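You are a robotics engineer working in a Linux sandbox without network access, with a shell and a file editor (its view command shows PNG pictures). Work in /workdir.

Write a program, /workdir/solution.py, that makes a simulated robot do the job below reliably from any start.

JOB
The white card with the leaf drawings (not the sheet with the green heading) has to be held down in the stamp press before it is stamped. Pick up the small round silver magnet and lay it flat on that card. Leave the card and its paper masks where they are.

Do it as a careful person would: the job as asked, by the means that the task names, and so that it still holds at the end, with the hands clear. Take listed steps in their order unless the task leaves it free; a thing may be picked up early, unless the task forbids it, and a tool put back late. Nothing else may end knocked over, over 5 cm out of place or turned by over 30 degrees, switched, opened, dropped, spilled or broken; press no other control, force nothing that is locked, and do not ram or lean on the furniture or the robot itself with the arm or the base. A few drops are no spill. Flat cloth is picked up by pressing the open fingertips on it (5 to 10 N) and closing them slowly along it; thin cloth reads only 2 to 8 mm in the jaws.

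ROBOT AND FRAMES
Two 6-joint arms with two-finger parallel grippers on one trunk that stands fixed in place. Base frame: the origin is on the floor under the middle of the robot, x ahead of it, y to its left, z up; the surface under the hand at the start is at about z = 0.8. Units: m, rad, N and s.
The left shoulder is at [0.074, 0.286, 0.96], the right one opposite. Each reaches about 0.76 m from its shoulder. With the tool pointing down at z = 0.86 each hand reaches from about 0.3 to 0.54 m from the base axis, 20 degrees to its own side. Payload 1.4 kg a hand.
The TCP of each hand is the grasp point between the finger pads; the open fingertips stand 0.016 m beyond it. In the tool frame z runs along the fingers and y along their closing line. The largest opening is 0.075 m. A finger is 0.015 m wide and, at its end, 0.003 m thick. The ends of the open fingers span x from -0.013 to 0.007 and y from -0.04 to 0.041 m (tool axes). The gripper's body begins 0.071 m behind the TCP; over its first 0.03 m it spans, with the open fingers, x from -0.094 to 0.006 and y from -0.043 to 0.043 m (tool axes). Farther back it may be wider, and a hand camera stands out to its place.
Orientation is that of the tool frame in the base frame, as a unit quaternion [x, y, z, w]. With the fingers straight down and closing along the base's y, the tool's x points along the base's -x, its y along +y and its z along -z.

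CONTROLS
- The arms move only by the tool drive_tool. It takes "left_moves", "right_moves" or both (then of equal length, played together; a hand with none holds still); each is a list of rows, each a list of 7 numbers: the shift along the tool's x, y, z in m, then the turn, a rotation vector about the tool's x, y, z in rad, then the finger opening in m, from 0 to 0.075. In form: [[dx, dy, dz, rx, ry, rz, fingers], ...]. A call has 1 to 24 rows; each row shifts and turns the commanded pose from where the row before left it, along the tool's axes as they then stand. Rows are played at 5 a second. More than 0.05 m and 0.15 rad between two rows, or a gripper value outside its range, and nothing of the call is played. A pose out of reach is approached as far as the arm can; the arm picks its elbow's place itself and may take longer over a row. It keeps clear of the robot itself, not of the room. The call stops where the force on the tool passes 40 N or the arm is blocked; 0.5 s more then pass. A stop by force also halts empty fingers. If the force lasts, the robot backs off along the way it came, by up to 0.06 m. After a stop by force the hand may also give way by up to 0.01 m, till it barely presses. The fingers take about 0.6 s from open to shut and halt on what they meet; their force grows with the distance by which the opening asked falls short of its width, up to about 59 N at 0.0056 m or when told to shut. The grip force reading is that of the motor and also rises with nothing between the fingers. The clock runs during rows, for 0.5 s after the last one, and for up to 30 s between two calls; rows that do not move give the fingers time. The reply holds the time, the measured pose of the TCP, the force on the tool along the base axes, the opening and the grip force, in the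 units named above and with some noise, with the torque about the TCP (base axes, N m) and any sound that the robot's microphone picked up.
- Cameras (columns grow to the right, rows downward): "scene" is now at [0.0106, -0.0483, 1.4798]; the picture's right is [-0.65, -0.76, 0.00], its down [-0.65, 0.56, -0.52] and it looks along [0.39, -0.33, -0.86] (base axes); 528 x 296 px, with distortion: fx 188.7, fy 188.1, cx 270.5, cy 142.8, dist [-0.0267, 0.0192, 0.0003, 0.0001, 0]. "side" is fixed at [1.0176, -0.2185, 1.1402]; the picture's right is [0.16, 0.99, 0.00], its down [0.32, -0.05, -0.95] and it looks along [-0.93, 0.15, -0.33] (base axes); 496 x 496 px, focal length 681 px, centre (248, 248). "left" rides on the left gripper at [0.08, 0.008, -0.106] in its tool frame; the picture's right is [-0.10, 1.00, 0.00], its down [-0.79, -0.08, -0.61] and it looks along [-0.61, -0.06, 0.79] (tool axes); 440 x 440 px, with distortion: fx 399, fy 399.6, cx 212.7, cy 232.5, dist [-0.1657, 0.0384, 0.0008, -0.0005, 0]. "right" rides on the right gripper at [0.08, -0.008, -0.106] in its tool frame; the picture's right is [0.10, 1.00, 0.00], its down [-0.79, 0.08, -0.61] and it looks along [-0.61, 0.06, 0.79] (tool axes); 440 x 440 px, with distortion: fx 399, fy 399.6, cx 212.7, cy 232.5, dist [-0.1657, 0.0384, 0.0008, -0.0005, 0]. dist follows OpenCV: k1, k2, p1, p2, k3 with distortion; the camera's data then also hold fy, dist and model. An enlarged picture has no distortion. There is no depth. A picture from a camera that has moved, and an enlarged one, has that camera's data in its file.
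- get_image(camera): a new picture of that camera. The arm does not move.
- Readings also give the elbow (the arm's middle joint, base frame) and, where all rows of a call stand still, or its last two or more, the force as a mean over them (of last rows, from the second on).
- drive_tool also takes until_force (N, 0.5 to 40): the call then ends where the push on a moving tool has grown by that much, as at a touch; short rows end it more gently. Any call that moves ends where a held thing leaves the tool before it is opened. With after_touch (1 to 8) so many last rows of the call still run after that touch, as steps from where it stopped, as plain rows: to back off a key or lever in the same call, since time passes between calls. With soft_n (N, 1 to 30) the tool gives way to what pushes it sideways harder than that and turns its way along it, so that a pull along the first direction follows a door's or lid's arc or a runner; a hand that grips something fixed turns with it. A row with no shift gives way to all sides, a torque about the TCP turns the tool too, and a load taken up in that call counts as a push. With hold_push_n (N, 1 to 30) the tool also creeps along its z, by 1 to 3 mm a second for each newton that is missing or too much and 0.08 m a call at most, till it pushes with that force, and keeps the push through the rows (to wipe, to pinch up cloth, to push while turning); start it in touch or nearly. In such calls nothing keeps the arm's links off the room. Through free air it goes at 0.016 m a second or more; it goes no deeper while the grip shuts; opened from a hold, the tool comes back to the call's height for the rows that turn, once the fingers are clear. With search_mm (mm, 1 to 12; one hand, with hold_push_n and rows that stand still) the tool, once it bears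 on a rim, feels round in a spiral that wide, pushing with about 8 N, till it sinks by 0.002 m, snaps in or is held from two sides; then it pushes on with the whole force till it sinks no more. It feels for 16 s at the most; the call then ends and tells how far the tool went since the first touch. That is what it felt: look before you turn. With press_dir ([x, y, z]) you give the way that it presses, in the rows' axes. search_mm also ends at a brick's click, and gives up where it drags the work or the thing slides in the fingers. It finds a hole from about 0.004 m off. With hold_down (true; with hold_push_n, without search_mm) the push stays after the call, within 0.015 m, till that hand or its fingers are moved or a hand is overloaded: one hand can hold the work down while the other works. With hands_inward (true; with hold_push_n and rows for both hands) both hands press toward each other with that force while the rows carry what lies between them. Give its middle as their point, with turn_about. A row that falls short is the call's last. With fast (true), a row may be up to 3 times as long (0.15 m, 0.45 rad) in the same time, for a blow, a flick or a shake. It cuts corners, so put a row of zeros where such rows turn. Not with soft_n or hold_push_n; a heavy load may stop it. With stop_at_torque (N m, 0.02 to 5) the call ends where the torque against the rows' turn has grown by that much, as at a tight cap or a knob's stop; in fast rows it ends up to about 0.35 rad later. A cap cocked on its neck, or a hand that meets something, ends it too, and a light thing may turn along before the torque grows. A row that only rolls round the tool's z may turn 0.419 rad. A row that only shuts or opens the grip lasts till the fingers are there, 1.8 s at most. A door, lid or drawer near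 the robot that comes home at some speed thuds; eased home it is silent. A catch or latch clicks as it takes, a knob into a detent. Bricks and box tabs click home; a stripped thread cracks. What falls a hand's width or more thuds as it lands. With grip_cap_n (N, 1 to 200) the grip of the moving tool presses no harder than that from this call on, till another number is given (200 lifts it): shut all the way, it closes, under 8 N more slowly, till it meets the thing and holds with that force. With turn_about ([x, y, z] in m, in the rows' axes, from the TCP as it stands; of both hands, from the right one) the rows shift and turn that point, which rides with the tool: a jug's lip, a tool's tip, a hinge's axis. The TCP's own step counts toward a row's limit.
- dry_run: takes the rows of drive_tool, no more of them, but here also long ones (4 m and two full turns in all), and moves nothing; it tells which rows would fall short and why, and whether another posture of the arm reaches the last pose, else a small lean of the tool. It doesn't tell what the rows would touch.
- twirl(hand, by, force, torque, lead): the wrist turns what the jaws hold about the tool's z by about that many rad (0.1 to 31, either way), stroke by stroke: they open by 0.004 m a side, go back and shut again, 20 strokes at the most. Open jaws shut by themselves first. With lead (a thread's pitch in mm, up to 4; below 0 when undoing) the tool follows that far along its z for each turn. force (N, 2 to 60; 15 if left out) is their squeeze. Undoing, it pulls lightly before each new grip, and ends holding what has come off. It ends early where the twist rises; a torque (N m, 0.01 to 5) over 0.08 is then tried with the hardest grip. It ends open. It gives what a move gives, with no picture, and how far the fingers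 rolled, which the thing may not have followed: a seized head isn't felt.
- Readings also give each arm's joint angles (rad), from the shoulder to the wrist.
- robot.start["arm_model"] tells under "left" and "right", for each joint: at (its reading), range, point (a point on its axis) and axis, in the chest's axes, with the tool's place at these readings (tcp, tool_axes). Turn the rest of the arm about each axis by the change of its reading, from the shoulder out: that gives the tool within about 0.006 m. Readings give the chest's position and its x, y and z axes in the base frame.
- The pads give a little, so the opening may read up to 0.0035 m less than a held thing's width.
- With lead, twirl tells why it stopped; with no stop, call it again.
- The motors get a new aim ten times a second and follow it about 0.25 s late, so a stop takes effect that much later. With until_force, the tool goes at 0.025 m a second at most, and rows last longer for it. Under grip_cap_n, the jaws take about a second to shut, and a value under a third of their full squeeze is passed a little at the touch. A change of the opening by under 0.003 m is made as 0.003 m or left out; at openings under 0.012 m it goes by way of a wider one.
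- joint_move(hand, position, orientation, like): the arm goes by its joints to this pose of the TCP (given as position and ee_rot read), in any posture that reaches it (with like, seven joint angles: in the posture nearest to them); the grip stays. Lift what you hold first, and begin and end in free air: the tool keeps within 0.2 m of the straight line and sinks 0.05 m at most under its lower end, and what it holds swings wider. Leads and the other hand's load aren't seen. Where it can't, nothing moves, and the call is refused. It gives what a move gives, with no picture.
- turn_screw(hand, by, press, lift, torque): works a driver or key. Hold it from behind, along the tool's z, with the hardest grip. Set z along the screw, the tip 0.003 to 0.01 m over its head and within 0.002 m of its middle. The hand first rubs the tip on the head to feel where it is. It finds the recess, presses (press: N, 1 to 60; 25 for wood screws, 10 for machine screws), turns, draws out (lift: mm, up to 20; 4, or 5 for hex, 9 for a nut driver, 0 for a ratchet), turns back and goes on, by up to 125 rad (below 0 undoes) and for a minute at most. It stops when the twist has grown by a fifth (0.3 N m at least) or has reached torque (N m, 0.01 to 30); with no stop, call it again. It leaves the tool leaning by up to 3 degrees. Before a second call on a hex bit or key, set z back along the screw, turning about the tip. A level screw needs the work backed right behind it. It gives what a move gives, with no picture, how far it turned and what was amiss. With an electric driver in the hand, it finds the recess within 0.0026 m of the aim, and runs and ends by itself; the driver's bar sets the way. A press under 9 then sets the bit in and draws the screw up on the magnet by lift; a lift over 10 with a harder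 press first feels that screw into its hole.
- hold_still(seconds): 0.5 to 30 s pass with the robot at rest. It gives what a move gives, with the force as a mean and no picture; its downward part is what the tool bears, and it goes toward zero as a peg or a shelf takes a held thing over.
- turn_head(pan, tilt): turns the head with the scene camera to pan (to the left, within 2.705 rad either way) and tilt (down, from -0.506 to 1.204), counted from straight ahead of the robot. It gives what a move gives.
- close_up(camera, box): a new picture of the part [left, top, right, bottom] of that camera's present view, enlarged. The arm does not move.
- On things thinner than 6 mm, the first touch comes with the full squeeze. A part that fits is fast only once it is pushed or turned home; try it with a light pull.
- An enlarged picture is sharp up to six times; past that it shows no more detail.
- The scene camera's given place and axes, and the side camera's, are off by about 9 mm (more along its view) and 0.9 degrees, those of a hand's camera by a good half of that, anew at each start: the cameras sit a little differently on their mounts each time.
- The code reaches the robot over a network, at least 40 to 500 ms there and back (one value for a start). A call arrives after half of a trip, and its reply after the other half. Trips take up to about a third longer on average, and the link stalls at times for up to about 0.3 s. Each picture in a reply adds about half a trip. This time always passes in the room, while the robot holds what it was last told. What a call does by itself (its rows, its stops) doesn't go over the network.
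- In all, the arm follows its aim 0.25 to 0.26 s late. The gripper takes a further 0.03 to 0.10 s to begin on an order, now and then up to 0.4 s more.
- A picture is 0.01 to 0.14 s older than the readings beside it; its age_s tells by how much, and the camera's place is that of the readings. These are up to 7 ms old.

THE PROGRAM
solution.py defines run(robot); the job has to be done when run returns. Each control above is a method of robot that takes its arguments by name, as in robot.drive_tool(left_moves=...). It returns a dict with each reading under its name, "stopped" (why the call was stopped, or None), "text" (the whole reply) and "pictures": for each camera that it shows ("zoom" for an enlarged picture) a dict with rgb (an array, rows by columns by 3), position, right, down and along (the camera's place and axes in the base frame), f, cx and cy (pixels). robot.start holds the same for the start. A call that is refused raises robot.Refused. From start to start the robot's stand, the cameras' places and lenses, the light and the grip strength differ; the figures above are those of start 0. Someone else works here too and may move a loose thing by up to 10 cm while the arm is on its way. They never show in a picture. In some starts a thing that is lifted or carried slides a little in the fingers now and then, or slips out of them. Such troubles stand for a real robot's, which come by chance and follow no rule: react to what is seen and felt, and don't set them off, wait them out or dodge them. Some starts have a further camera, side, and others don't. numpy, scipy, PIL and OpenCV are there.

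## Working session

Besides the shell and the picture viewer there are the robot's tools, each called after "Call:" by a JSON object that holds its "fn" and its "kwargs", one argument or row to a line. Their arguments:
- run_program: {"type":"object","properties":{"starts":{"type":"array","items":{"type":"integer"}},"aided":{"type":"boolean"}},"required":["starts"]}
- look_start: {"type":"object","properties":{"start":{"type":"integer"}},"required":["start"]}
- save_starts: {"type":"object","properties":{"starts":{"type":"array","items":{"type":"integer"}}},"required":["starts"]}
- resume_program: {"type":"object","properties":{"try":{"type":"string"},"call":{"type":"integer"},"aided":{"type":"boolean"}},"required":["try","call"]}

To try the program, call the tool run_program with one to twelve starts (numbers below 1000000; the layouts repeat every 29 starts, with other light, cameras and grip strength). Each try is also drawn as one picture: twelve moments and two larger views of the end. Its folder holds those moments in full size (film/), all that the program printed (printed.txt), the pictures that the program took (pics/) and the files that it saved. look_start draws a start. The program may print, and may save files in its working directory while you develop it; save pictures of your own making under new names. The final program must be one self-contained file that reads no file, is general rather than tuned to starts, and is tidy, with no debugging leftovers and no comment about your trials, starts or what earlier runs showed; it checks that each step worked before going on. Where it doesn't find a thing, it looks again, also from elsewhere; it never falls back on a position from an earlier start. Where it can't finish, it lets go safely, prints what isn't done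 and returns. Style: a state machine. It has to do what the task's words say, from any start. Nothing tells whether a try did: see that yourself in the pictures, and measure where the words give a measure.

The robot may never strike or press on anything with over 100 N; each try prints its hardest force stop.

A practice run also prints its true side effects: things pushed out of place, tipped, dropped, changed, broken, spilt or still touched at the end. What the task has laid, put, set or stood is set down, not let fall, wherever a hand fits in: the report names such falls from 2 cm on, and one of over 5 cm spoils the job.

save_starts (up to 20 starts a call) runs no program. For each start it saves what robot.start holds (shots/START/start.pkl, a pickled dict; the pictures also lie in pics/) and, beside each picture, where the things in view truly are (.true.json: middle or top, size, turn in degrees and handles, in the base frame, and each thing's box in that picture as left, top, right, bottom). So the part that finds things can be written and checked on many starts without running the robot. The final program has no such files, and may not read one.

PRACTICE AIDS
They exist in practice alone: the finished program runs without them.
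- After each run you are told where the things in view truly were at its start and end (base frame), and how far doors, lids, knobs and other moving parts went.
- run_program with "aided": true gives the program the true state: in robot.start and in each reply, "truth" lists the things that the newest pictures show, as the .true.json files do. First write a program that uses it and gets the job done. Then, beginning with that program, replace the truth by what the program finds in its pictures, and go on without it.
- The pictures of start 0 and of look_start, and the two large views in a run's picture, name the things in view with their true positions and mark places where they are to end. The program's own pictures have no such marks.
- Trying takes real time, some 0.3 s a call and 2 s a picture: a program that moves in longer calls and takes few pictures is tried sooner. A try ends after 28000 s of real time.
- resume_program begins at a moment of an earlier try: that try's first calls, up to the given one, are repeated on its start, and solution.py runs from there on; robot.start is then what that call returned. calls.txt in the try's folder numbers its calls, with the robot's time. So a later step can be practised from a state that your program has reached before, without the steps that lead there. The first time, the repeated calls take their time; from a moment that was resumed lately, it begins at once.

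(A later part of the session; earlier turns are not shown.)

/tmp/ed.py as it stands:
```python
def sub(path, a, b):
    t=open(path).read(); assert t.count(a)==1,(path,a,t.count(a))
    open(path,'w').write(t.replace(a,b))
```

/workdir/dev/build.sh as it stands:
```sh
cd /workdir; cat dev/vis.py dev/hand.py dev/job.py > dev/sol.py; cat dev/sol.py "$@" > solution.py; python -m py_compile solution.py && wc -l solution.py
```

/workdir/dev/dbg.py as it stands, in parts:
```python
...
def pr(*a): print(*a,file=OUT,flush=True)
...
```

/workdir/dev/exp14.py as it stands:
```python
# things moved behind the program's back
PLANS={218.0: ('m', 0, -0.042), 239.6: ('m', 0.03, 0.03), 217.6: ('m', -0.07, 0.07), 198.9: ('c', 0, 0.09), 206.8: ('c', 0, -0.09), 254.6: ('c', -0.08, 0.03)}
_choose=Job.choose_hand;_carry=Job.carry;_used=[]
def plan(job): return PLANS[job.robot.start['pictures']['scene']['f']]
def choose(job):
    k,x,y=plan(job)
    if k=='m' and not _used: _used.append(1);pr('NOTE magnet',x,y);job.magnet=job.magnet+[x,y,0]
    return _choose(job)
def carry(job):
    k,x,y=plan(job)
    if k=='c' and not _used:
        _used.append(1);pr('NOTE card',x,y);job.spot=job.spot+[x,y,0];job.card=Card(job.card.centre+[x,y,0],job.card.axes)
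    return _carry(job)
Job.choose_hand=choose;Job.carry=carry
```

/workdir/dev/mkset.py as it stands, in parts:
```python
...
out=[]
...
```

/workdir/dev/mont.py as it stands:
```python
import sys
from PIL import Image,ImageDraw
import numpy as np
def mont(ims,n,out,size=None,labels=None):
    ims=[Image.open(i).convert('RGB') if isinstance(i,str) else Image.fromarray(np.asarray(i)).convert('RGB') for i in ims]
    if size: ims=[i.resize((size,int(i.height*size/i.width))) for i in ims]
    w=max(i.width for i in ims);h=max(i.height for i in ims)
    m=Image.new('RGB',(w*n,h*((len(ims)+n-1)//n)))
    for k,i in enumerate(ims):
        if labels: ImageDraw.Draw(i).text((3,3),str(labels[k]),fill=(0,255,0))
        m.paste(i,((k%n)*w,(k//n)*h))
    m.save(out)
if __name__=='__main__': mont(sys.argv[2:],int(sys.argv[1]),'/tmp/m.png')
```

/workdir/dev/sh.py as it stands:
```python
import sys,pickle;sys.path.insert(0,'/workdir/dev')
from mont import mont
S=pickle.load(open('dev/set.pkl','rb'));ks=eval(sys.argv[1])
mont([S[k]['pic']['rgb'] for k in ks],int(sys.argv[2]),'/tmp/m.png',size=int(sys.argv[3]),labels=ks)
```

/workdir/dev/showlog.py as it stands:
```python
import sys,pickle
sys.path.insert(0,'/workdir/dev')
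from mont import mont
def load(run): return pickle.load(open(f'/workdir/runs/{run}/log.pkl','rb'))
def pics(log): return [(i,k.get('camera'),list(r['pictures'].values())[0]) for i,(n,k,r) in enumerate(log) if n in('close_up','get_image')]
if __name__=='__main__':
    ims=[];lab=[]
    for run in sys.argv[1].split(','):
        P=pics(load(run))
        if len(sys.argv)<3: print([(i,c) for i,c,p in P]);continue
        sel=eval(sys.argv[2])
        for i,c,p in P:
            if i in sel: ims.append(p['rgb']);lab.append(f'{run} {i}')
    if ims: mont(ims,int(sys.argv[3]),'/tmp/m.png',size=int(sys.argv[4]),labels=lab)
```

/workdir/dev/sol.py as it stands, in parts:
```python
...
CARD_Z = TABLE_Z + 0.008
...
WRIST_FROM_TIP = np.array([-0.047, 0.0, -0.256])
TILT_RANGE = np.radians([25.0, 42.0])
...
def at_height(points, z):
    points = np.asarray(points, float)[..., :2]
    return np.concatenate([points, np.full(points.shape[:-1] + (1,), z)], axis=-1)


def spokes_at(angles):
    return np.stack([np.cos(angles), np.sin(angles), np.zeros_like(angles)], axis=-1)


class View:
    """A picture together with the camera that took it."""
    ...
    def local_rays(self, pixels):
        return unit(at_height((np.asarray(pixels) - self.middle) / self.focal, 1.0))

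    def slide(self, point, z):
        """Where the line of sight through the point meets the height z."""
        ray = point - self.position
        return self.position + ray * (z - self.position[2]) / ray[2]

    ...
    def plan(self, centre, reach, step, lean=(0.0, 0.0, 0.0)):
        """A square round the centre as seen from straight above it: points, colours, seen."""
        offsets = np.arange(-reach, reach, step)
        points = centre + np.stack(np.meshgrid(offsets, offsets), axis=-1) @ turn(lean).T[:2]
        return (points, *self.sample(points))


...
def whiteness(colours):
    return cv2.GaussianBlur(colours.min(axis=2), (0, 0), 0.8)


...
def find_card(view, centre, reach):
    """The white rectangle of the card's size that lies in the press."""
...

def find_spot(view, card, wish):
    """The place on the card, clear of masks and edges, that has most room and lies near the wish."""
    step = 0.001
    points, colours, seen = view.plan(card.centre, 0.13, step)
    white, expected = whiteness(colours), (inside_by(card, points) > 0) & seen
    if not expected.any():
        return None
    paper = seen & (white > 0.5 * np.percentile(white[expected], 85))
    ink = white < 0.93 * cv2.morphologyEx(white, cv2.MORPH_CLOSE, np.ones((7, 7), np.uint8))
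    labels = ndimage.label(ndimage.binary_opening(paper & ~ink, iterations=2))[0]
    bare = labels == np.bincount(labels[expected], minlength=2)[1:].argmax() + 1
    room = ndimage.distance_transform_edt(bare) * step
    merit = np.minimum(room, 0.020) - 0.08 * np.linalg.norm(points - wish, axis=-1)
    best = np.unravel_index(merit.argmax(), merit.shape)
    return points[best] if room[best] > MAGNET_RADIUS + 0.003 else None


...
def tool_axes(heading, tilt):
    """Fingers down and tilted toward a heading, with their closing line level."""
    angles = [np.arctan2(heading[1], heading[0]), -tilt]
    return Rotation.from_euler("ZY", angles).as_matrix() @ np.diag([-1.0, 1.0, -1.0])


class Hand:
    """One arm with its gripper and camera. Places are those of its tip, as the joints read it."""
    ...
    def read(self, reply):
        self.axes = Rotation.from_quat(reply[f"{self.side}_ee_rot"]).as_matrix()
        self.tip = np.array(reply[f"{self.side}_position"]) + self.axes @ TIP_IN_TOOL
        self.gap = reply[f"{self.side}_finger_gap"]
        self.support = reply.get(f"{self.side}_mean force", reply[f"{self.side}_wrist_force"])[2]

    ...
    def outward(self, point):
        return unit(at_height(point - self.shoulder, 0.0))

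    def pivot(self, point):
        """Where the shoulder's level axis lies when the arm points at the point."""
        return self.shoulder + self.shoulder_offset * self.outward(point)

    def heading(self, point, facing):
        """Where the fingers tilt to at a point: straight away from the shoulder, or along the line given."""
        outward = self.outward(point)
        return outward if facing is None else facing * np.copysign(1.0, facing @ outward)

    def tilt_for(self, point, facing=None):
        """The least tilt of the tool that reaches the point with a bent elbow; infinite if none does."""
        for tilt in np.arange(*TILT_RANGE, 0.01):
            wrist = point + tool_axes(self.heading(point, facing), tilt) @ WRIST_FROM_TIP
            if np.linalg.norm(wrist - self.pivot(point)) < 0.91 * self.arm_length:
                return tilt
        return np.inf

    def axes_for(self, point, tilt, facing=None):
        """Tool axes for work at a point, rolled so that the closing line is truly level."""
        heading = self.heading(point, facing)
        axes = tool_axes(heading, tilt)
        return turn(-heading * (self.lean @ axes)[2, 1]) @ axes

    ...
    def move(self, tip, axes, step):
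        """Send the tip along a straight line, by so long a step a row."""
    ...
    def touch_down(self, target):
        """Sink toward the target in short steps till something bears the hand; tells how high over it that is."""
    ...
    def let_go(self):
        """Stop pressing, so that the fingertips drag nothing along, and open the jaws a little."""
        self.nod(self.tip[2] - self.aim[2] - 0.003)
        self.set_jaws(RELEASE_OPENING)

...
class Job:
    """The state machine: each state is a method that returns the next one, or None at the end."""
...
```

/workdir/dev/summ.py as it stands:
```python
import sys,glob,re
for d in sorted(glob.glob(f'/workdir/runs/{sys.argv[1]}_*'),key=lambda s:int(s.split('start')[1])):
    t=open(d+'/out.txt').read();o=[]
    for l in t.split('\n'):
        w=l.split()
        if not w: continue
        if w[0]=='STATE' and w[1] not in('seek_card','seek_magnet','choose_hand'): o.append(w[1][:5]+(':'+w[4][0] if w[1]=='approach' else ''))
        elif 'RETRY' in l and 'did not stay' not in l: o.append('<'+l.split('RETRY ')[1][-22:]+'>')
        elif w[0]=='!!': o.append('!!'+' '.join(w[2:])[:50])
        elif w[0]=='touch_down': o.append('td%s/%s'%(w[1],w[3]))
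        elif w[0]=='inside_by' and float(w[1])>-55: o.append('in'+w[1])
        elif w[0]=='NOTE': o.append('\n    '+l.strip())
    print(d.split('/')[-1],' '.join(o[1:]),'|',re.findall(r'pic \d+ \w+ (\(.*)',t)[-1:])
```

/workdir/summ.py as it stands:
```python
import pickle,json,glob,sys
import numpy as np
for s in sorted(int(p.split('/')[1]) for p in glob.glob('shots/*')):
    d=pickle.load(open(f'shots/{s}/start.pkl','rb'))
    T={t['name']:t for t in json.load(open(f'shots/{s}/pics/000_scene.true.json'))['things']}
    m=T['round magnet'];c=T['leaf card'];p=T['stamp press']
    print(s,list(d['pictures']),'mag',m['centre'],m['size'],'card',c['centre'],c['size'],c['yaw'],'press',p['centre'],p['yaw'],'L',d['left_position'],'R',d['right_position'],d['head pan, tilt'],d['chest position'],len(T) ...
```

```bash
cd /workdir && python dev/summ.py 025
```

```text
025_start42 
    NOTE magnet 0 -0.042 appro:l desce strad td-1.7/34.0 grasp carry set_d td-1.7/17.3 relea clear in17.0 | ['([0.411, -0.029, 0.81], 1)']
025_start43 
    NOTE magnet 0.03 0.03 appro:l <the magnet kept moving> clear appro:l desce strad td-1.9/34.0 grasp carry set_d td-1.1/17.3 relea clear in21.2 | ['([0.405, -0.03, 0.81], 1)']
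025_start44 
    NOTE magnet -0.07 0.07 appro:l <id not find the magnet> clear appro:l desce strad td-1.5/35.2 grasp carry set_d td-0.6/17.4 relea clear in16.1 | ['([0.409, -0.029, 0.81], 1)']
025_start45 appro:l desce strad td-1.3/34.0 grasp 
    NOTE card 0 0.09 carry set_d td-10.1/17.3 <as not felt where seen> carry in23.2 set_d td-0.3/17.3 relea clear appro:l desce <et was lost from sight> appro:l <the magnet kept moving> clear in-52.6 appro:r desce strad td-0.4/34.0 <ept missing the magnet> strad td-0.1/34.0 grasp carry set_d !!stopped in row 4 (right hand): the held thing left <s kept being cut short> clear in16.1 | ['([0.425, -0.025, 0.81], 1)']
025_start46 appro:l desce strad td-2.1/34.0 grasp 
    NOTE card 0 -0.09 carry set_d td7.2/17.3 <as not felt where seen> carry in-4.9 set_d td-0.9/17.3 relea clear appro:r <the magnet kept moving> clear appro:r desce strad td0.2/35.0 <ept missing the magnet> strad td-0.6/35.0 grasp carry set_d td-9.2/17.3 <as not felt where seen> carry in18.2 set_d td0.7/17.3 relea clear in17.1 | ['([0.407, -0.03, 0.81], 1)']
025_start47 appro:l desce strad td-0.7/34.0 grasp 
    NOTE card -0.08 0.03 carry set_d td-9.4/17.4 <as not felt where seen> carry in32.1 set_d td-0.8/17.4 relea clear in-37.8 appro:l desce strad td-1.7/33.8 grasp carry in-34.0 set_d td2.0/17.2 relea clear in25.2 | ['([0.418, -0.037, 0.81], 1)']
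```

```bash
cd /workdir && timeout 500 python dev/mkset.py && cat > dev/spots2.py <<'EOF'
import sys,pickle,re;sys.path.insert(0,'/workdir/dev')
from sol import *
from mont import mont
from collections import defaultdict
S=pickle.load(open('dev/set.pkl','rb'))
res=[]
for k,o in enumerate(S):
    if o['state']!='set_down' or o['cam']=='scene': continue
    t=open(f"runs/{o['run']}/out.txt").read().split('pic %d '%o['i'])[1]
    m=re.search(r'find_spot (.*)',t).group(1)
    if m=='None': continue
    spot=np.array(eval(m))/1000;v=View(o['pic'])
    points,colours,seen=v.plan(spot,0.13,0.001);white=whiteness(colours)
    c=np.median(colours[120:140,120:140],axis=(0,1))
    near=seen&(np.linalg.norm(points-spot,axis=-1)<.05)
    paper = seen & (white > 0.5 * np.percentile(white[near], 85))
    ink = white < 0.93 * cv2.morphologyEx(white, cv2.MORPH_CLOSE, np.ones((7, 7), np.uint8))
    labels = ndimage.label(ndimage.binary_opening(paper & ~ink, iterations=2))[0]
    bare=labels==labels[130,130];c2=np.median(colours[bare],axis=0)
    res.append((round(float(c2.min()/c2.max()),2),round(float(c.min()/c.max()),2),int(bare.sum()),k,o['run']))
res.sort();print(len(res));[print(r) for r in res[:18]];print('area',sorted(r[2] for r in res)[:4],sorted((r[2],r[3]) for r in res)[-12:])
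EOF
timeout 300 python dev/spots2.py
```

```text
2319 1097
70
(0.59, 0.56, 11753, 2282, '025_start46')
(0.59, 0.56, 12610, 2281, '025_start46')
(0.68, 0.68, 17704, 2309, '025_start47')
(0.68, 0.8, 16817, 2310, '025_start47')
(0.69, 0.69, 11352, 2256, '025_start45')
(0.69, 0.7, 13570, 2257, '025_start45')
(0.75, 0.79, 10204, 1851, '019_start24')
(0.76, 0.83, 10484, 69, '008_start24')
(0.76, 0.83, 11037, 732, '013_start24')
(0.84, 0.92, 10093, 2094, '023_start46')
(0.86, 0.87, 9125, 2298, '025_start46')
(0.86, 0.94, 10199, 2299, '025_start46')
(0.87, 0.87, 9226, 2271, '025_start45')
(0.87, 0.88, 7700, 2216, '025_start42')
(0.87, 0.96, 9641, 2054, '023_start42')
(0.88, 0.94, 9532, 2124, '023_start49')
(0.88, 0.95, 9866, 2144, '023_start51')
(0.88, 0.96, 8926, 1977, '020_start29')
area [7064, 7375, 7700, 7945] [(10728, 275), (10771, 753), (10814, 1662), (10877, 2316), (11037, 732), (11352, 2256), (11753, 2282), (11909, 2025), (12610, 2281), (13570, 2257), (16817, 2310), (17704, 2309)]
```

```bash
cd /workdir && python - <<'EOF'
s=open('dev/spots2.py').read()
s=s[:s.index("    res.append(")]+'''    holes,n=ndimage.label(ndimage.binary_fill_holes(bare)&~bare);a=np.bincount(holes.ravel())[1:]
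    res.append((int(((a>50)&(a<2000)).sum()),int(a.sum()),sorted(a.tolist())[-6:],k,o['run']))
res.sort();print(len(res));[print(r) for r in res[:20]]
'''
open('dev/spots3.py','w').write(s)
EOF
timeout 300 python dev/spots3.py
```

```text
70
(0, 4, [1, 3], 2256, '025_start45')
(0, 50, [4, 4, 6, 7, 11, 13], 2281, '025_start46')
(0, 64, [3, 3, 5, 8, 15, 17], 2282, '025_start46')
(0, 65, [1, 5, 6, 10, 18, 22], 2309, '025_start47')
(1, 102, [1, 4, 97], 2257, '025_start45')
(1, 240, [4, 4, 5, 6, 11, 207], 2310, '025_start47')
(3, 333, [91, 103, 139], 2004, '021_start25')
(4, 361, [74, 78, 98, 111], 2003, '021_start25')
(4, 377, [22, 75, 75, 92, 113], 2043, '021_start30')
(4, 413, [31, 86, 89, 93, 114], 121, '008_start27')
(4, 434, [88, 94, 116, 136], 2174, '024_start37')
(4, 437, [2, 23, 81, 90, 97, 143], 2104, '023_start47')
(4, 438, [1, 92, 94, 115, 136], 2164, '023_start53')
(4, 441, [89, 97, 117, 138], 2114, '023_start48')
(4, 443, [91, 99, 115, 138], 2044, '021_start30')
(4, 444, [92, 96, 118, 138], 2246, '025_start44')
(4, 446, [8, 89, 94, 115, 140], 2206, '024_start52')
(4, 446, [90, 95, 119, 142], 2184, '024_start48')
(4, 446, [93, 94, 117, 142], 2195, '024_start50')
(4, 448, [1, 2, 91, 94, 117, 143], 2154, '023_start52')
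```

```bash
cd /workdir && python - <<'EOF'
import sys
sys.path.insert(0,'/tmp')
from ed import sub
sub('dev/vis.py','''    room = ndimage.distance_transform_edt(bare) * step
''','''    if count_drawings(bare, step) < 2:
        return None
    room = ndimage.distance_transform_edt(bare) * step
''')
sub('dev/vis.py','''def find_spot(view, card, wish):''','''def count_drawings(bare, step):
    """How many drawings a bare area surrounds; they tell the card from the table."""
    holes = ndimage.label(ndimage.binary_fill_holes(bare) & ~bare)[0]
    widths = np.sqrt(np.bincount(holes.ravel())[1:]) * step
    return np.sum((widths > 0.007) & (widths < 0.045))


def find_spot(view, card, wish):''')
EOF
bash dev/build.sh && cat > dev/spots4.py <<'EOF'
import sys,pickle;sys.path.insert(0,'/workdir/dev')
import sol
from sol import *
S=pickle.load(open('dev/set.pkl','rb'))
cd=sol.count_drawings;got=[]
def c(*a): got.append(cd(*a));return got[-1]
sol.count_drawings=c
C=Counter();low=[]
for k,o in enumerate(S):
    if o['state']=='seek_card' and S[k-1]['state']=='seek_card' and S[k-1]['run']==o['run']:
        v=View(o['pic']);card=find_card(v,v.slide(v.position+v.axes@v.local_rays(v.size/2),CARD_Z),0.13)
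        if card is None: C['nocard']+=1;low.append((k,o['run'],'nocard'));continue
        s=find_spot(v,card,card.centre);C[int(got[-1]),s is None]+=1
        if got[-1]<4: low.append((k,o['run'],got[-1]))
print(sorted(C.items(),key=str),low[:10])
EOF
timeout 400 python dev/spots4.py
```

```text
762 solution.py
[('nocard', 8), ((10, False), 1), ((6, False), 1), ((7, False), 217), ((8, False), 60), ((9, False), 3)] [(1950, '020_start25', 'nocard'), (1952, '020_start25', 'nocard'), (1954, '020_start25', 'nocard'), (1956, '020_start25', 'nocard'), (1958, '020_start25', 'nocard'), (1960, '020_start25', 'nocard'), (1962, '020_start25', 'nocard'), (1964, '020_start25', 'nocard')]
```

```bash
cd /workdir && python dev/summ.py 020 | cut -c1-600; python dev/sh.py "[1948,1949,1950,1951,1952,1953]" 3 420
```

```text
020_start25 
    NOTE stance 1 left True [-3.6, -15.0, 135.7] 
    NOTE stance 1 right True [-2.3, -21.5, 134.1] clear 
    NOTE stance 2 left True [-3.7, -14.9, 135.9] 
    NOTE stance 2 right True [-2.3, -21.5, 134.3] clear appro:l desce strad td-2.0/34.0 grasp carry 
    NOTE park while holding <test> clear carry <s kept being cut short> clear carry <s kept being cut short> clear carry <s kept being cut short> clear carry <s kept being cut short> clear carry <s kept being cut short> clear carry <s kept being cut short> clear carry <s kept being cut short> clear carry <s kept being cut short> clear carry <s kept being cut short> give_ td-20.5/17.3 !!None ['heard: thud'] | ['([0.241, 0.464, 0.85], 26)']
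020_start29 
    NOTE stance 1 left True [-0.3, -21.0, 136.0] 
    NOTE stance 1 right True [-1.7, -14.3, 143.6] clear 
    NOTE stance 2 left True [-0.4, -21.0, 135.9] 
    NOTE stance 2 right True [-1.6, -14.3, 143.3] clear appro:r desce strad td-2.0/34.0 grasp carry 
    NOTE park while holding <test> clear carry set_d td-3.0/17.3 relea clear in19.6 | ['([0.409, -0.132, 0.81], 1)']
020_start30 
    NOTE stance 1 left True [-0.8, -21.8, 148.5] 
    NOTE stance 1 right True [1.6, -19.2, 144.7] clear 
    NOTE stance 2 left True [-0.7, -21.8, 148.6] 
    NOTE stance 2 right True [1.7, -19.2, 144.8] clear appro:l desce strad td-1.7/34.0 grasp carry 
    NOTE park while holding <test> clear carry give_ td7.2/17.3 | ['([0.278, 0.412, 0.848], 24)']
```

View /tmp/m.png

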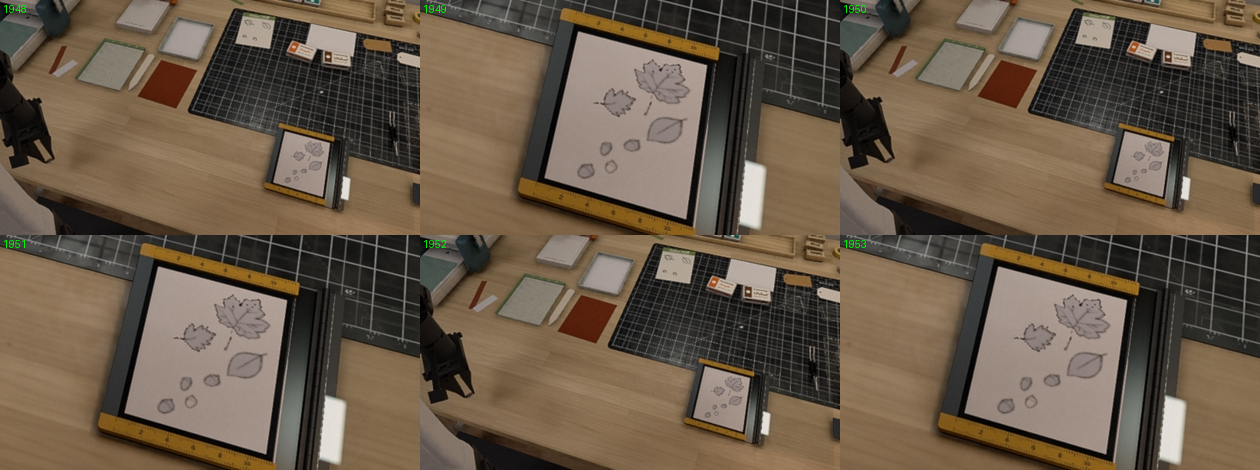

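```bash
cd /workdir && bash dev/build.sh dev/dbg.py dev/exp14.py
```

```text
842 solution.py
```

Call:
{"fn": "run_program", "kwargs": {
  "starts": [45,46,47],
  "aided": true
}}

```text
start 45: the program ran to its end; ended at 197 s after 132 calls; force stops 0; side effects: none; picture: runs/026_start45/film.png
truly, at the start (base frame, m): round magnet middle [0.55, 0.05, 0.803], turned -90.0 degrees; leaf card middle [0.43, -0.065, 0.809], turned -90.0 degrees; big acorn mask middle [0.376, -0.041, 0.808], turned -90.0 degrees; round acorn mask middle [0.409, -0.071, 0.808], turned -90.0 degrees; slim acorn mask middle [0.399, -0.052, 0.808], turned -90.0 degrees; beech leaf mask middle [0.429, -0.094, 0.809], turned -90.0 degrees; stamp press middle [0.43, -0.072, 0.808], turned -90.0 degrees; clear press lid middle [0.43, -0.232, 0.811], turned to 180.6 degrees (shut 0.0, open 180.0); birch leaf mask middle [0.443, -0.055, 0.809], turned -90.0 degrees; maple leaf mask middle [0.474, -0.086, 0.809], turned -90.0 degrees; rust card base middle [0.565, 0.325, 0.8], turned -93.0 degrees; scrap dish middle [0.525, -0.415, 0.815], turned -90.0 degrees; bone folder middle [0.576, 0.412, 0.803], turned -2.0 degrees
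truly, at the end (base frame, m): round magnet middle [0.407, -0.03, 0.81], turned -107.0 degrees; leaf card middle [0.432, -0.066, 0.809], turned -91.0 degrees; clear press lid middle [0.431, -0.233, 0.811], turned to 180.6 degrees (shut 0.0, open 180.0); scrap dish middle [0.525, -0.415, 0.815], turned -90.0 degrees; rust card base middle [0.565, 0.325, 0.8], turned -93.0 degrees; bone folder middle [0.576, 0.412, 0.803], turned -2.0 degrees; scoring board middle [0.58, 0.505, 0.805], turned -90.0 degrees; bent tweezers middle [0.577, -0.267, 0.81], turned 7.0 degrees; white card offcut middle [0.525, 0.625, 0.8], turned -111.0 degrees; tweezers leg middle [0.573, -0.261, 0.807], turned to -0.0 degrees (shut 0.0, open 4.0); woodgrain stamp middle [0.62, -0.318, 0.804], turned -87.0 degrees; beech leaf mask middle [0.431, -0.095, 0.809], turned -91.0 degrees; round acorn mask middle [0.411, -0.072, 0.808], turned -91.0 degrees; brown card offcut middle [0.55, 0.665, 0.8], turned -76.0 degrees; stamp press middle [0.432, -0.073, 0.808], turned -90.0 degrees; maple leaf mask middle [0.476, -0.087, 0.809], turned -91.0 degrees
truly, parts that move: clear press lid turns from 0 (shut) to 180 (open) degrees: 180.6 at the start, 180.6 to 180.6 on the way, 180.6 at the end; tweezers leg turns from 0 (shut) to 4 (open) degrees: -0 at the start, -0 to -0 on the way, -0 at the end
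Done: the magnet lies flat on the leaf card.

start 46: the program ran to its end; ended at 264 s after 135 calls; force stops 0; side effects: none; picture: runs/026_start46/film.png
truly, at the start (base frame, m): round magnet middle [0.55, 0.05, 0.803], turned -90.0 degrees; leaf card middle [0.43, -0.065, 0.809], turned -90.0 degrees; big acorn mask middle [0.376, -0.041, 0.808], turned -90.0 degrees; slim acorn mask middle [0.399, -0.052, 0.808], turned -90.0 degrees; round acorn mask middle [0.409, -0.071, 0.808], turned -90.0 degrees; beech leaf mask middle [0.429, -0.094, 0.809], turned -90.0 degrees; stamp press middle [0.43, -0.072, 0.808], turned -90.0 degrees; birch leaf mask middle [0.443, -0.055, 0.809], turned -90.0 degrees; maple leaf mask middle [0.474, -0.086, 0.809], turned -90.0 degrees; clear press lid middle [0.43, -0.232, 0.811], turned to 180.6 degrees (shut 0.0, open 180.0); rust card base middle [0.565, 0.325, 0.8], turned -93.0 degrees; bone folder middle [0.576, 0.412, 0.803], turned -2.0 degrees
truly, at the end (base frame, m): round magnet middle [0.405, -0.028, 0.81], turned -108.0 degrees; leaf card middle [0.43, -0.065, 0.809], turned -90.0 degrees; clear press lid middle [0.43, -0.232, 0.811], turned to 180.6 degrees (shut 0.0, open 180.0); scrap dish middle [0.525, -0.415, 0.815], turned -90.0 degrees; bone folder middle [0.576, 0.412, 0.803], turned -2.0 degrees; rust card base middle [0.565, 0.325, 0.8], turned -93.0 degrees; bent tweezers middle [0.577, -0.267, 0.81], turned 7.0 degrees; scoring board middle [0.58, 0.505, 0.805], turned -90.0 degrees; white card offcut middle [0.525, 0.625, 0.8], turned -111.0 degrees; tweezers leg middle [0.573, -0.261, 0.807], turned to -0.0 degrees (shut 0.0, open 4.0); woodgrain stamp middle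 [0.62, -0.318, 0.804], turned -87.0 degrees; beech leaf mask middle [0.429, -0.094, 0.809], turned -90.0 degrees; round acorn mask middle [0.409, -0.071, 0.808], turned -90.0 degrees; brown card offcut middle [0.55, 0.665, 0.8], turned -76.0 degrees; stamp press middle [0.43, -0.073, 0.808], turned -90.0 degrees; maple leaf mask middle [0.474, -0.086, 0.809], turned -90.0 degrees
truly, parts that move: clear press lid turns from 0 (shut) to 180 (open) degrees: 180.6 at the start, 180.6 to 180.6 on the way, 180.6 at the end; tweezers leg turns from 0 (shut) to 4 (open) degrees: -0 at the start, -0 to -0 on the way, -0 at the end
Done: the magnet lies flat on the leaf card.

start 47: the program ran to its end; ended at 225 s after 134 calls; force stops 0; side effects: none; picture: runs/026_start47/film.png
truly, at the start (base frame, m): round magnet middle [0.55, 0.05, 0.803], turned -90.0 degrees; leaf card middle [0.43, -0.065, 0.809], turned -90.0 degrees; clear press lid middle [0.43, -0.232, 0.811], turned to 180.6 degrees (shut 0.0, open 180.0); beech leaf mask middle [0.429, -0.094, 0.809], turned -90.0 degrees; round acorn mask middle [0.409, -0.071, 0.808], turned -90.0 degrees; slim acorn mask middle [0.399, -0.052, 0.808], turned -90.0 degrees; big acorn mask middle [0.376, -0.041, 0.808], turned -90.0 degrees; stamp press middle [0.43, -0.072, 0.808], turned -90.0 degrees; maple leaf mask middle [0.474, -0.086, 0.809], turned -90.0 degrees; birch leaf mask middle [0.443, -0.055, 0.809], turned -90.0 degrees; bent tweezers middle [0.577, -0.267, 0.81], turned 7.0 degrees; tweezers leg middle [0.573, -0.261, 0.807], turned to -0.0 degrees (shut 0.0, open 4.0); scrap dish middle [0.525, -0.415, 0.815], turned -90.0 degrees; woodgrain stamp middle [0.62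, -0.318, 0.804], turned -87.0 degrees; rust card base middle [0.565, 0.325, 0.8], turned -93.0 degrees; small acorn mask middle [0.662, -0.083, 0.802], turned -115.0 degrees
truly, at the end (base frame, m): round magnet middle [0.408, -0.032, 0.81], turned -110.0 degrees; leaf card middle [0.43, -0.065, 0.809], turned -90.0 degrees; scrap dish middle [0.525, -0.415, 0.815], turned -90.0 degrees; clear press lid middle [0.43, -0.232, 0.811], turned to 180.6 degrees (shut 0.0, open 180.0); rust card base middle [0.565, 0.325, 0.8], turned -93.0 degrees; bone folder middle [0.576, 0.412, 0.803], turned -2.0 degrees; scoring board middle [0.58, 0.505, 0.805], turned -90.0 degrees; bent tweezers middle [0.577, -0.267, 0.81], turned 7.0 degrees; white card offcut middle [0.525, 0.625, 0.8], turned -111.0 degrees; tweezers leg middle [0.573, -0.261, 0.807], turned to -0.0 degrees (shut 0.0, open 4.0); woodgrain stamp middle [0.62, -0.318, 0.804], turned -87.0 degrees; beech leaf mask middle [0.43, -0.094, 0.809], turned -90.0 degrees; brown card offcut middle [0.55, 0.665, 0.8], turned -76.0 degrees; round acorn mask middle [0.409, -0.071, 0.808], turned -90.0 degrees; stamp press middle [0.43, -0.073, 0.808], turned -90.0 degrees; maple leaf mask middle [0.474, -0.086, 0.809], turned -90.0 degrees
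truly, parts that move: clear press lid turns from 0 (shut) to 180 (open) degrees: 180.6 at the start, 180.6 to 180.6 on the way, 180.6 at the end; tweezers leg turns from 0 (shut) to 4 (open) degrees: -0 at the start, -0 to -0 on the way, -0 at the end
Done: the magnet lies flat on the leaf card.
```

```bash
cd /workdir && python dev/summ.py 026
```

```text
026_start45 appro:l desce strad td-1.1/34.0 grasp 
    NOTE card 0 0.09 carry set_d < bare spot on the card> clear put_b td0.0/17.3 clear appro:l desce strad td-1.3/35.5 grasp carry set_d td-0.3/17.3 relea clear in17.9 | ['([0.407, -0.03, 0.81], 1)']
026_start46 appro:l desce strad td-1.3/34.0 grasp 
    NOTE card 0 -0.09 carry set_d < bare spot on the card> clear put_b td-0.3/17.3 clear appro:l desce strad td-0.9/35.2 grasp carry set_d td-1.6/17.3 relea clear in15.4 | ['([0.405, -0.028, 0.81], 1)']
026_start47 appro:l desce strad td-1.7/34.0 grasp 
    NOTE card -0.08 0.03 carry set_d < bare spot on the card> clear put_b td-0.5/17.2 clear appro:l desce strad td-1.5/33.8 grasp carry set_d td-0.4/17.2 relea clear in21.0 | ['([0.408, -0.032, 0.81], 1)']
```

```bash
cd /workdir && bash dev/build.sh && cp solution.py dev/final_v2.py && timeout 200 python - <<'EOF'
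import sys,types,ast,re;sys.path.insert(0,'dev')
from sol import *
from showlog import load
for run in ('023_start42','023_start47'):
    r=types.SimpleNamespace(start=load(run)[0][2]);H=[Hand(r,s) for s in('left','right')]
    for y in(.1,.05,-.05):
        print(run,y,[round(float(np.degrees(min(h.tilt_for(np.array([.55,y,.803])+.1*spokes_at(a)) for h in H))),0) for a in np.arange(8)*np.pi/4])
src=open('solution.py').read();tree=ast.parse(src)
names=[n.name for n in ast.walk(tree) if isinstance(n,(ast.FunctionDef,ast.ClassDef))]+[t.id for n in tree.body if isinstance(n,ast.Assign) for t in ast.walk(n.targets[0]) if isinstance(t,ast.Name)]
print('unused',[n for n in names if len(re.findall(r'\b'+n+r'\b',src))<2])
print('long',[i for i,l in enumerate(src.split('\n')) if len(l)>120])
print(re.findall(r'.*(?:truth|open\(|pickle|print\(|trial|debug).*',src))
EOF
```

```text
762 solution.py
023_start42 0.1 [inf, 32.0, 25.0, 25.0, 25.0, 25.0, 31.0, inf]
023_start42 0.05 [inf, 35.0, 25.0, 25.0, 25.0, 25.0, 26.0, inf]
023_start42 -0.05 [inf, inf, 26.0, 25.0, 25.0, 25.0, 25.0, 35.0]
023_start47 0.1 [inf, 32.0, 25.0, 25.0, 25.0, 25.0, 31.0, inf]
023_start47 0.05 [inf, 35.0, 25.0, 25.0, 25.0, 25.0, 26.0, inf]
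023_start47 -0.05 [inf, inf, 26.0, 25.0, 25.0, 25.0, 25.0, 35.0]
unused []
long []
['    print(job.report)']
```

```bash
cd /workdir && python - <<'EOF'
import sys
sys.path.insert(0,'/tmp')
from ed import sub
sub('dev/hand.py','''        """The least tilt of the tool that reaches the point with a bent elbow; infinite if none does."""
        for tilt in np.arange(*TILT_RANGE, 0.01):
            wrist = point + tool_axes(self.heading(point, facing), tilt) @ WRIST_FROM_TIP
            if np.linalg.norm(wrist - self.pivot(point)) < 0.91 * self.arm_length:
                return tilt
        return np.inf
''','''        """The tilt of the tool that reaches the point, with a well bent elbow if possible; infinite if none does."""
        for tilt in np.arange(*TILT_RANGE, 0.01):
            wrist = point + tool_axes(self.heading(point, facing), tilt) @ WRIST_FROM_TIP
            stretch = np.linalg.norm(wrist - self.pivot(point)) / self.arm_length
            if stretch < 0.91:
                break
        return tilt if stretch < 0.98 else np.inf
''')
EOF
cat > dev/exp15.py <<'EOF'
# magnet first laid 10 cm farther out
_carry=Job.carry;_need=Job.tilt_needed;_first=[1]
def need(job,hand): return np.radians(41) if _first else _need(job,hand)
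def carry(job):
    if not _first: return _carry(job)
    _first.pop();hand=job.hand
    d={218.0:(.1,0),239.6:(.07,-.07)}.get(job.robot.start['pictures']['scene']['f'],(.1,0))
    p=at_height(job.magnet+at_height(d,0),hand.aim[2]+.005)
    hand.move(p,hand.axes_for(p,job.tilt),.01)
    hand.touch_down(at_height(p,job.ground));hand.let_go()
    pr('NOTE laid far',d);job.troubles.clear()
    return job.clear_view
Job.carry=carry;Job.tilt_needed=need
EOF
bash dev/build.sh dev/dbg.py dev/exp15.py && timeout 200 python - <<'EOF'
import sys,types;sys.path.insert(0,'/workdir/dev')
from sol import *
from showlog import load
r=types.SimpleNamespace(start=load('023_start42')[0][2]);H=[Hand(r,s) for s in('left','right')]
def st(h,p): return np.linalg.norm(p+tool_axes(h.outward(p),TILT_RANGE[1])@WRIST_FROM_TIP-h.pivot(p))/h.arm_length
for y in(.1,.05): print(y,max(round(float(min(st(h,np.array([.55,y,.803])+.1*spokes_at(a)) for h in H)),3) for a in np.arange(32)*np.pi/16))
EOF
```

```text
842 solution.py
0.1 0.924
0.05 0.964
```

Call:
{"fn": "run_program", "kwargs": {
  "starts": [42,43,29],
  "aided": true
}}

```text
start 42: the program ran to its end; ended at 211 s after 129 calls; force stops 0; side effects: none; picture: runs/027_start42/film.png
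truly, at the start (base frame, m): round magnet middle [0.55, 0.05, 0.803], turned -90.0 degrees; leaf card middle [0.43, -0.065, 0.809], turned -90.0 degrees; big acorn mask middle [0.376, -0.041, 0.808], turned -90.0 degrees; round acorn mask middle [0.409, -0.071, 0.808], turned -90.0 degrees; slim acorn mask middle [0.399, -0.052, 0.808], turned -90.0 degrees; beech leaf mask middle [0.429, -0.094, 0.809], turned -90.0 degrees; stamp press middle [0.43, -0.072, 0.808], turned -90.0 degrees; clear press lid middle [0.43, -0.232, 0.811], turned to 180.6 degrees (shut 0.0, open 180.0); birch leaf mask middle [0.443, -0.055, 0.809], turned -90.0 degrees; maple leaf mask middle [0.474, -0.086, 0.809], turned -90.0 degrees; rust card base middle [0.565, 0.325, 0.8], turned -93.0 degrees; scrap dish middle [0.525, -0.415, 0.815], turned -90.0 degrees; bone folder middle [0.576, 0.412, 0.803], turned -2.0 degrees
truly, at the end (base frame, m): round magnet middle [0.408, -0.028, 0.81], turned -107.0 degrees; leaf card middle [0.431, -0.065, 0.809], turned -90.0 degrees; scrap dish middle [0.525, -0.415, 0.815], turned -90.0 degrees; clear press lid middle [0.43, -0.232, 0.811], turned to 180.6 degrees (shut 0.0, open 180.0); rust card base middle [0.565, 0.325, 0.8], turned -93.0 degrees; bone folder middle [0.576, 0.412, 0.803], turned -2.0 degrees; scoring board middle [0.58, 0.505, 0.805], turned -90.0 degrees; white card offcut middle [0.525, 0.625, 0.8], turned -111.0 degrees; bent tweezers middle [0.577, -0.267, 0.81], turned 7.0 degrees; tweezers leg middle [0.573, -0.261, 0.807], turned to -0.0 degrees (shut 0.0, open 4.0); woodgrain stamp middle [0.62, -0.318, 0.804], turned -87.0 degrees; beech leaf mask middle [0.43, -0.094, 0.809], turned -90.0 degrees; brown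 card offcut middle [0.55, 0.665, 0.8], turned -76.0 degrees; round acorn mask middle [0.409, -0.071, 0.808], turned -90.0 degrees; stamp press middle [0.431, -0.072, 0.808], turned -90.0 degrees; maple leaf mask middle [0.475, -0.086, 0.809], turned -90.0 degrees
truly, parts that move: clear press lid turns from 0 (shut) to 180 (open) degrees: 180.6 at the start, 180.6 to 180.6 on the way, 180.6 at the end; tweezers leg turns from 0 (shut) to 4 (open) degrees: -0 at the start, -0 to -0 on the way, -0 at the end
Done: the magnet lies flat on the leaf card.

start 43: the program ran to its end; ended at 270 s after 176 calls; force stops 0; side effects: none; picture: runs/027_start43/film.png
truly, at the start (base frame, m): round magnet middle [0.55, 0.05, 0.803], turned -90.0 degrees; leaf card middle [0.43, -0.065, 0.809], turned -90.0 degrees; big acorn mask middle [0.376, -0.041, 0.808], turned -90.0 degrees; round acorn mask middle [0.409, -0.071, 0.808], turned -90.0 degrees; slim acorn mask middle [0.399, -0.052, 0.808], turned -90.0 degrees; beech leaf mask middle [0.429, -0.094, 0.809], turned -90.0 degrees; stamp press middle [0.43, -0.072, 0.808], turned -90.0 degrees; birch leaf mask middle [0.443, -0.055, 0.809], turned -90.0 degrees; clear press lid middle [0.43, -0.232, 0.811], turned to 180.6 degrees (shut 0.0, open 180.0); maple leaf mask middle [0.474, -0.086, 0.809], turned -90.0 degrees; rust card base middle [0.565, 0.325, 0.8], turned -93.0 degrees; scrap dish middle [0.525, -0.415, 0.815], turned -90.0 degrees; woodgrain stamp middle [0.62, -0.318, 0.804], turned -87.0 degrees; bone folder middle [0.576, 0.412, 0.803], turned -2.0 degrees; black craft mat middle [0.713, -0.063, 0.801], turned -90.0 degrees
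truly, at the end (base frame, m): round magnet middle [0.416, -0.032, 0.81], turned -84.0 degrees; leaf card middle [0.43, -0.065, 0.809], turned -90.0 degrees; scrap dish middle [0.525, -0.415, 0.815], turned -90.0 degrees; clear press lid middle [0.43, -0.232, 0.811], turned to 180.6 degrees (shut 0.0, open 180.0); rust card base middle [0.565, 0.325, 0.8], turned -93.0 degrees; bone folder middle [0.576, 0.412, 0.803], turned -2.0 degrees; scoring board middle [0.58, 0.505, 0.805], turned -90.0 degrees; white card offcut middle [0.525, 0.625, 0.8], turned -111.0 degrees; bent tweezers middle [0.577, -0.267, 0.81], turned 7.0 degrees; tweezers leg middle [0.573, -0.261, 0.807], turned to -0.0 degrees (shut 0.0, open 4.0); woodgrain stamp middle [0.62, -0.318, 0.804], turned -87.0 degrees; beech leaf mask middle [0.429, -0.094, 0.809], turned -90.0 degrees; brown card offcut middle [0.55, 0.665, 0.8], turned -76.0 degrees; round acorn mask middle [0.409, -0.071, 0.808], turned -90.0 degrees; stamp press middle [0.43, -0.073, 0.808], turned -90.0 degrees; maple leaf mask middle [0.474, -0.085, 0.809], turned -90.0 degrees
truly, parts that move: clear press lid turns from 0 (shut) to 180 (open) degrees: 180.6 at the start, 180.6 to 180.6 on the way, 180.6 at the end; tweezers leg turns from 0 (shut) to 4 (open) degrees: -0 at the start, -0 to -0 on the way, -0 at the end
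Done: the magnet lies flat on the leaf card.

start 29: the program ran to its end; ended at 235 s after 170 calls; force stops 0; side effects: none; picture: runs/027_start29/film.png
truly, at the start (base frame, m): round magnet middle [0.55, -0.05, 0.803], turned -90.0 degrees; leaf card middle [0.43, -0.165, 0.809], turned -90.0 degrees; big acorn mask middle [0.376, -0.141, 0.808], turned -90.0 degrees; round acorn mask middle [0.409, -0.171, 0.808], turned -90.0 degrees; slim acorn mask middle [0.399, -0.152, 0.808], turned -90.0 degrees; beech leaf mask middle [0.429, -0.194, 0.809], turned -90.0 degrees; stamp press middle [0.43, -0.172, 0.808], turned -90.0 degrees; birch leaf mask middle [0.443, -0.155, 0.809], turned -90.0 degrees; clear press lid middle [0.43, -0.332, 0.811], turned to 180.6 degrees (shut 0.0, open 180.0); maple leaf mask middle [0.474, -0.186, 0.809], turned -90.0 degrees; rust card base middle [0.565, 0.225, 0.8], turned -93.0 degrees; scrap dish middle [0.525, -0.515, 0.815], turned -90.0 degrees; woodgrain stamp middle [0.62, -0.418, 0.804], turned -87.0 degrees; bone folder middle [0.576, 0.312, 0.803], turned -2.0 degrees; black craft mat middle [0.713, -0.163, 0.801], turned -90.0 degrees
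truly, at the end (base frame, m): round magnet middle [0.418, -0.132, 0.81], turned -95.0 degrees; leaf card middle [0.434, -0.164, 0.809], turned -91.0 degrees; clear press lid middle [0.432, -0.329, 0.811], turned to 180.6 degrees (shut 0.0, open 180.0); scrap dish middle [0.525, -0.515, 0.815], turned -90.0 degrees; white card offcut middle [0.525, 0.525, 0.8], turned -111.0 degrees; beech leaf mask middle [0.433, -0.193, 0.809], turned -91.0 degrees; round acorn mask middle [0.412, -0.169, 0.808], turned -91.0 degrees; bent tweezers middle [0.577, -0.368, 0.81], turned 7.0 degrees; tweezers leg middle [0.573, -0.361, 0.807], turned to -0.0 degrees (shut 0.0, open 4.0); slim acorn mask middle [0.403, -0.15, 0.808], turned -91.0 degrees; big acorn mask middle [0.38, -0.138, 0.808], turned -91.0 degrees; scoring board middle [0.58, 0.405, 0.805], turned -90.0 degrees; stamp press middle [0.436, -0.169, 0.808], turned -92.0 degrees; maple leaf mask middle [0.478, -0.185, 0.809], turned -91.0 degrees; brown card offcut middle [0.55, 0.565, 0.8], turned -76.0 degrees; birch leaf mask middle [0.447, -0.154, 0.809], turned -91.0 degrees
truly, parts that move: clear press lid turns from 0 (shut) to 180 (open) degrees: 180.6 at the start, 180.6 to 180.6 on the way, 180.6 at the end; embossing folder flap turns from 0 (shut) to 108 (open) degrees: -0 at the start, -0 to -0 on the way, -0 at the end; tweezers leg turns from 0 (shut) to 4 (open) degrees: -0 at the start, -0 to -0 on the way, -0 at the end
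Done: the magnet lies flat on the leaf card.
```

```bash
cd /workdir && python dev/summ.py 027; grep -h "STATE grasp" runs/027_*/out.txt
```

```text
027_start29 appro:r desce strad td2.3/34.0 <ept missing the magnet> strad td0.4/34.0 grasp td1.1/17.0 
    NOTE laid far (0.1, 0) clear appro:r desce strad td-1.7/35.2 <ept missing the magnet> strad td0.8/35.2 grasp carry set_d !!stopped in row 3 (right hand): the held thing left <s kept being cut short> clear in22.2 | ['([0.418, -0.132, 0.81], 1)']
027_start42 appro:l desce strad td-1.8/34.0 grasp td0.8/17.1 
    NOTE laid far (0.1, 0) clear appro:l desce strad td-1.3/34.9 grasp carry set_d td-2.9/17.3 relea clear in16.5 | ['([0.408, -0.028, 0.81], 1)']
027_start43 appro:l desce strad td-1.1/34.0 <ept missing the magnet> strad td-0.1/34.0 grasp td1.2/17.3 
    NOTE laid far (0.07, -0.07) clear appro:r desce strad td-1.4/34.0 <ept missing the magnet> strad td-0.6/34.0 grasp carry set_d td-0.9/17.3 relea clear in21.7 | ['([0.416, -0.032, 0.81], 1)']
STATE grasp call 53 right tip [553.4, -52.9, 796.7] aimz 783.5 gap 34.0 tilt 41
STATE grasp call 140 right tip [658.0, -53.6, 797.9] aimz 781.0 gap 35.2 tilt 42
STATE grasp call 29 left tip [549.5, 48.0, 810.7] aimz 799.2 gap 34.0 tilt 41
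STATE grasp call 95 left tip [655.2, 41.4, 812.5] aimz 796.2 gap 34.9 tilt 42
STATE grasp call 46 left tip [547.1, 44.9, 810.5] aimz 798.5 gap 34.0 tilt 41
STATE grasp call 142 right tip [624.1, -20.0, 807.0] aimz 787.9 gap 34.0 tilt 42
```

```bash
cd /workdir && for r in 027_start29 025_start45; do echo == $r; tac runs/$r/out.txt | sed '/STATE grasp/q' | tac | grep -v likeness | cut -c1-150 | head -32; done
```

```text
== 027_start29
STATE grasp call 140 right tip [658.0, -53.6, 797.9] aimz 781.0 gap 35.2 tilt 42
    set_jaws gap 17.4 tip [659.6, -53.3, 797.8]
    swing z 41.9 -> [658.9, -53.3, 808.0] lag -15.3 f -2.0
    swing z 14.9 -> [662.3, -51.9, 825.3] lag -12.9 f -1.9
STATE carry call 144 right tip [662.3, -51.9, 825.3] aimz 838.3 gap 17.0 tilt 42
    inside_by -162.5
STATE set_down call 148 right tip [416.4, -134.6, 821.0] aimz 822.9 gap 17.0 tilt 42
    swing z 7.0 -> [419.1, -133.3, 827.5] lag -2.4 f -2.1
   pic 149 right ([0.415, -0.129, 0.835], 1)
    find_lean None
    look tip [419.1, -133.3, 827.5]
    find_spot [413.5, -139.3, 805.9]
    swing out 2.2 -> [418.4, -138.9, 822.5] lag 3.2 f 1.0
    swing out 1.1 -> [418.5, -139.2, 822.5] lag 2.5 f 0.8
    swing out 1.2 -> [420.6, -138.1, 823.9] lag 3.2 f 0.9
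    swing z -3.0 -> [420.0, -138.4, 821.5] lag 3.8 f 2.0
    swing z -3.0 -> [419.1, -138.8, 819.1] lag 4.4 f 2.0
    swing z -3.0 -> [418.8, -138.6, 818.1] lag 6.3 f 1.2
    swing z -3.0 -> [416.8, -140.0, 813.4] lag 4.6 f 1.8
    swing z -3.0 -> [416.2, -140.4, 810.5] lag 4.8 f 1.5
    swing side 1.6 -> [415.9, -139.8, 810.4] lag 4.7 f 1.0
    swing z -3.0 -> [414.3, -140.3, 806.9] lag 4.2 f 1.9
    swing z -3.0 -> [413.1, -140.4, 804.2] lag 4.4 f 2.2
   !! 162 stopped in row 3 (right hand): the held thing left the tool; the commanded pose is now the measured one []
   EXC Halted()
    retry RETRY the arm's moves kept being cut short
STATE clear_view call 163 right tip [413.1, -141.4, 802.4] aimz 802.4 gap 0.0 tilt 42
    swing z 20.6 -> [418.1, -139.1, 818.0] lag -5.2 f -2.9
    swing z 4.9 -> [419.5, -138.5, 822.1] lag -6.1 f -1.9
    set_jaws gap 64.8 tip [420.0, -138.2, 823.6]
STATE seek_card call 169 right tip [279.1, -418.1, 891.1] aimz 891.0 gap 64.8 tilt 42
   pic 169 scene ([0.418, -0.132, 0.81], 1)
== 025_start45
STATE grasp call 131 right tip [351.1, 50.1, 806.5] aimz 797.4 gap 34.0 tilt 25
    set_jaws gap 17.8 tip [352.5, 49.7, 806.1]
    swing z 34.1 -> [357.6, 55.0, 823.9] lag -8.0 f -1.5
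    swing z 7.5 -> [358.2, 56.2, 830.0] lag -9.5 f -1.8
STATE carry call 135 right tip [358.2, 56.2, 830.0] aimz 839.5 gap 17.3 tilt 25
    inside_by -57.5
STATE set_down call 138 right tip [416.6, -17.6, 824.9] aimz 831.5 gap 17.3 tilt 25
    swing z 11.6 -> [419.8, -16.2, 835.6] lag -7.4 f -1.4
   pic 139 right ([0.42, -0.022, 0.83], 3)
    find_lean [0.47 2.2  0.  ]
    look tip [419.8, -16.2, 835.6]
    find_spot [416.9, -22.9, 814.5]
    swing z -3.0 -> [419.3, -19.5, 829.0] lag 5.6 f 1.6
    swing z -3.0 -> [417.9, -21.2, 824.3] lag 3.8 f 1.4
    swing out 1.0 -> [417.9, -20.7, 823.8] lag 3.1 f 1.3
    swing z -3.0 -> [417.1, -22.0, 819.9] lag 2.2 f 1.0
    swing z -3.0 -> [417.0, -21.9, 817.0] lag 2.3 f 1.1
   !! 146 stopped in row 4 (right hand): the held thing left the tool; the commanded pose is now the measured one []
   EXC Halted()
    retry RETRY the arm's moves kept being cut short
STATE clear_view call 147 right tip [416.5, -22.9, 815.2] aimz 815.2 gap 0.7 tilt 25
    swing z 16.3 -> [420.0, -20.6, 827.4] lag -4.2 f -1.7
    swing z 4.1 -> [420.8, -20.7, 829.5] lag -6.1 f -1.9
    set_jaws gap 65.0 tip [419.7, -21.2, 829.4]
STATE seek_card call 153 right tip [276.0, -417.1, 889.8] aimz 891.0 gap 65.0 tilt 25
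   pic 153 scene ([0.425, -0.025, 0.81], 1)
    find_card [420.9, -58.6, 809.0]
   pic 154 scene ([0.425, -0.025, 0.81], 1)
    find_card [419.4, -59.1, 809.0]
    find_spot [387.4, -90.1, 809.0]
STATE seek_magnet call 155 right tip [276.0, -417.1, 889.8] aimz 891.0 gap 65.0 tilt 25
    find_magnet [409.0, -21.2, 811.4]
```

```bash
cd /workdir && bash dev/build.sh && cp solution.py dev/final_v3.py && awk 'length>120' solution.py | wc -l && grep -c -E "truth|pickle|open\(" solution.py; tail -12 solution.py
```

```text
763 solution.py
0
0
        return None


def run(robot):
    job = Job(robot)
    state = job.clear_view
    while state is not None:
        try:
            state = state()
        except (Halted, robot.Refused):
            state = job.retry(job.clear_view, "the arm's moves kept being cut short")
    print(job.report)
```

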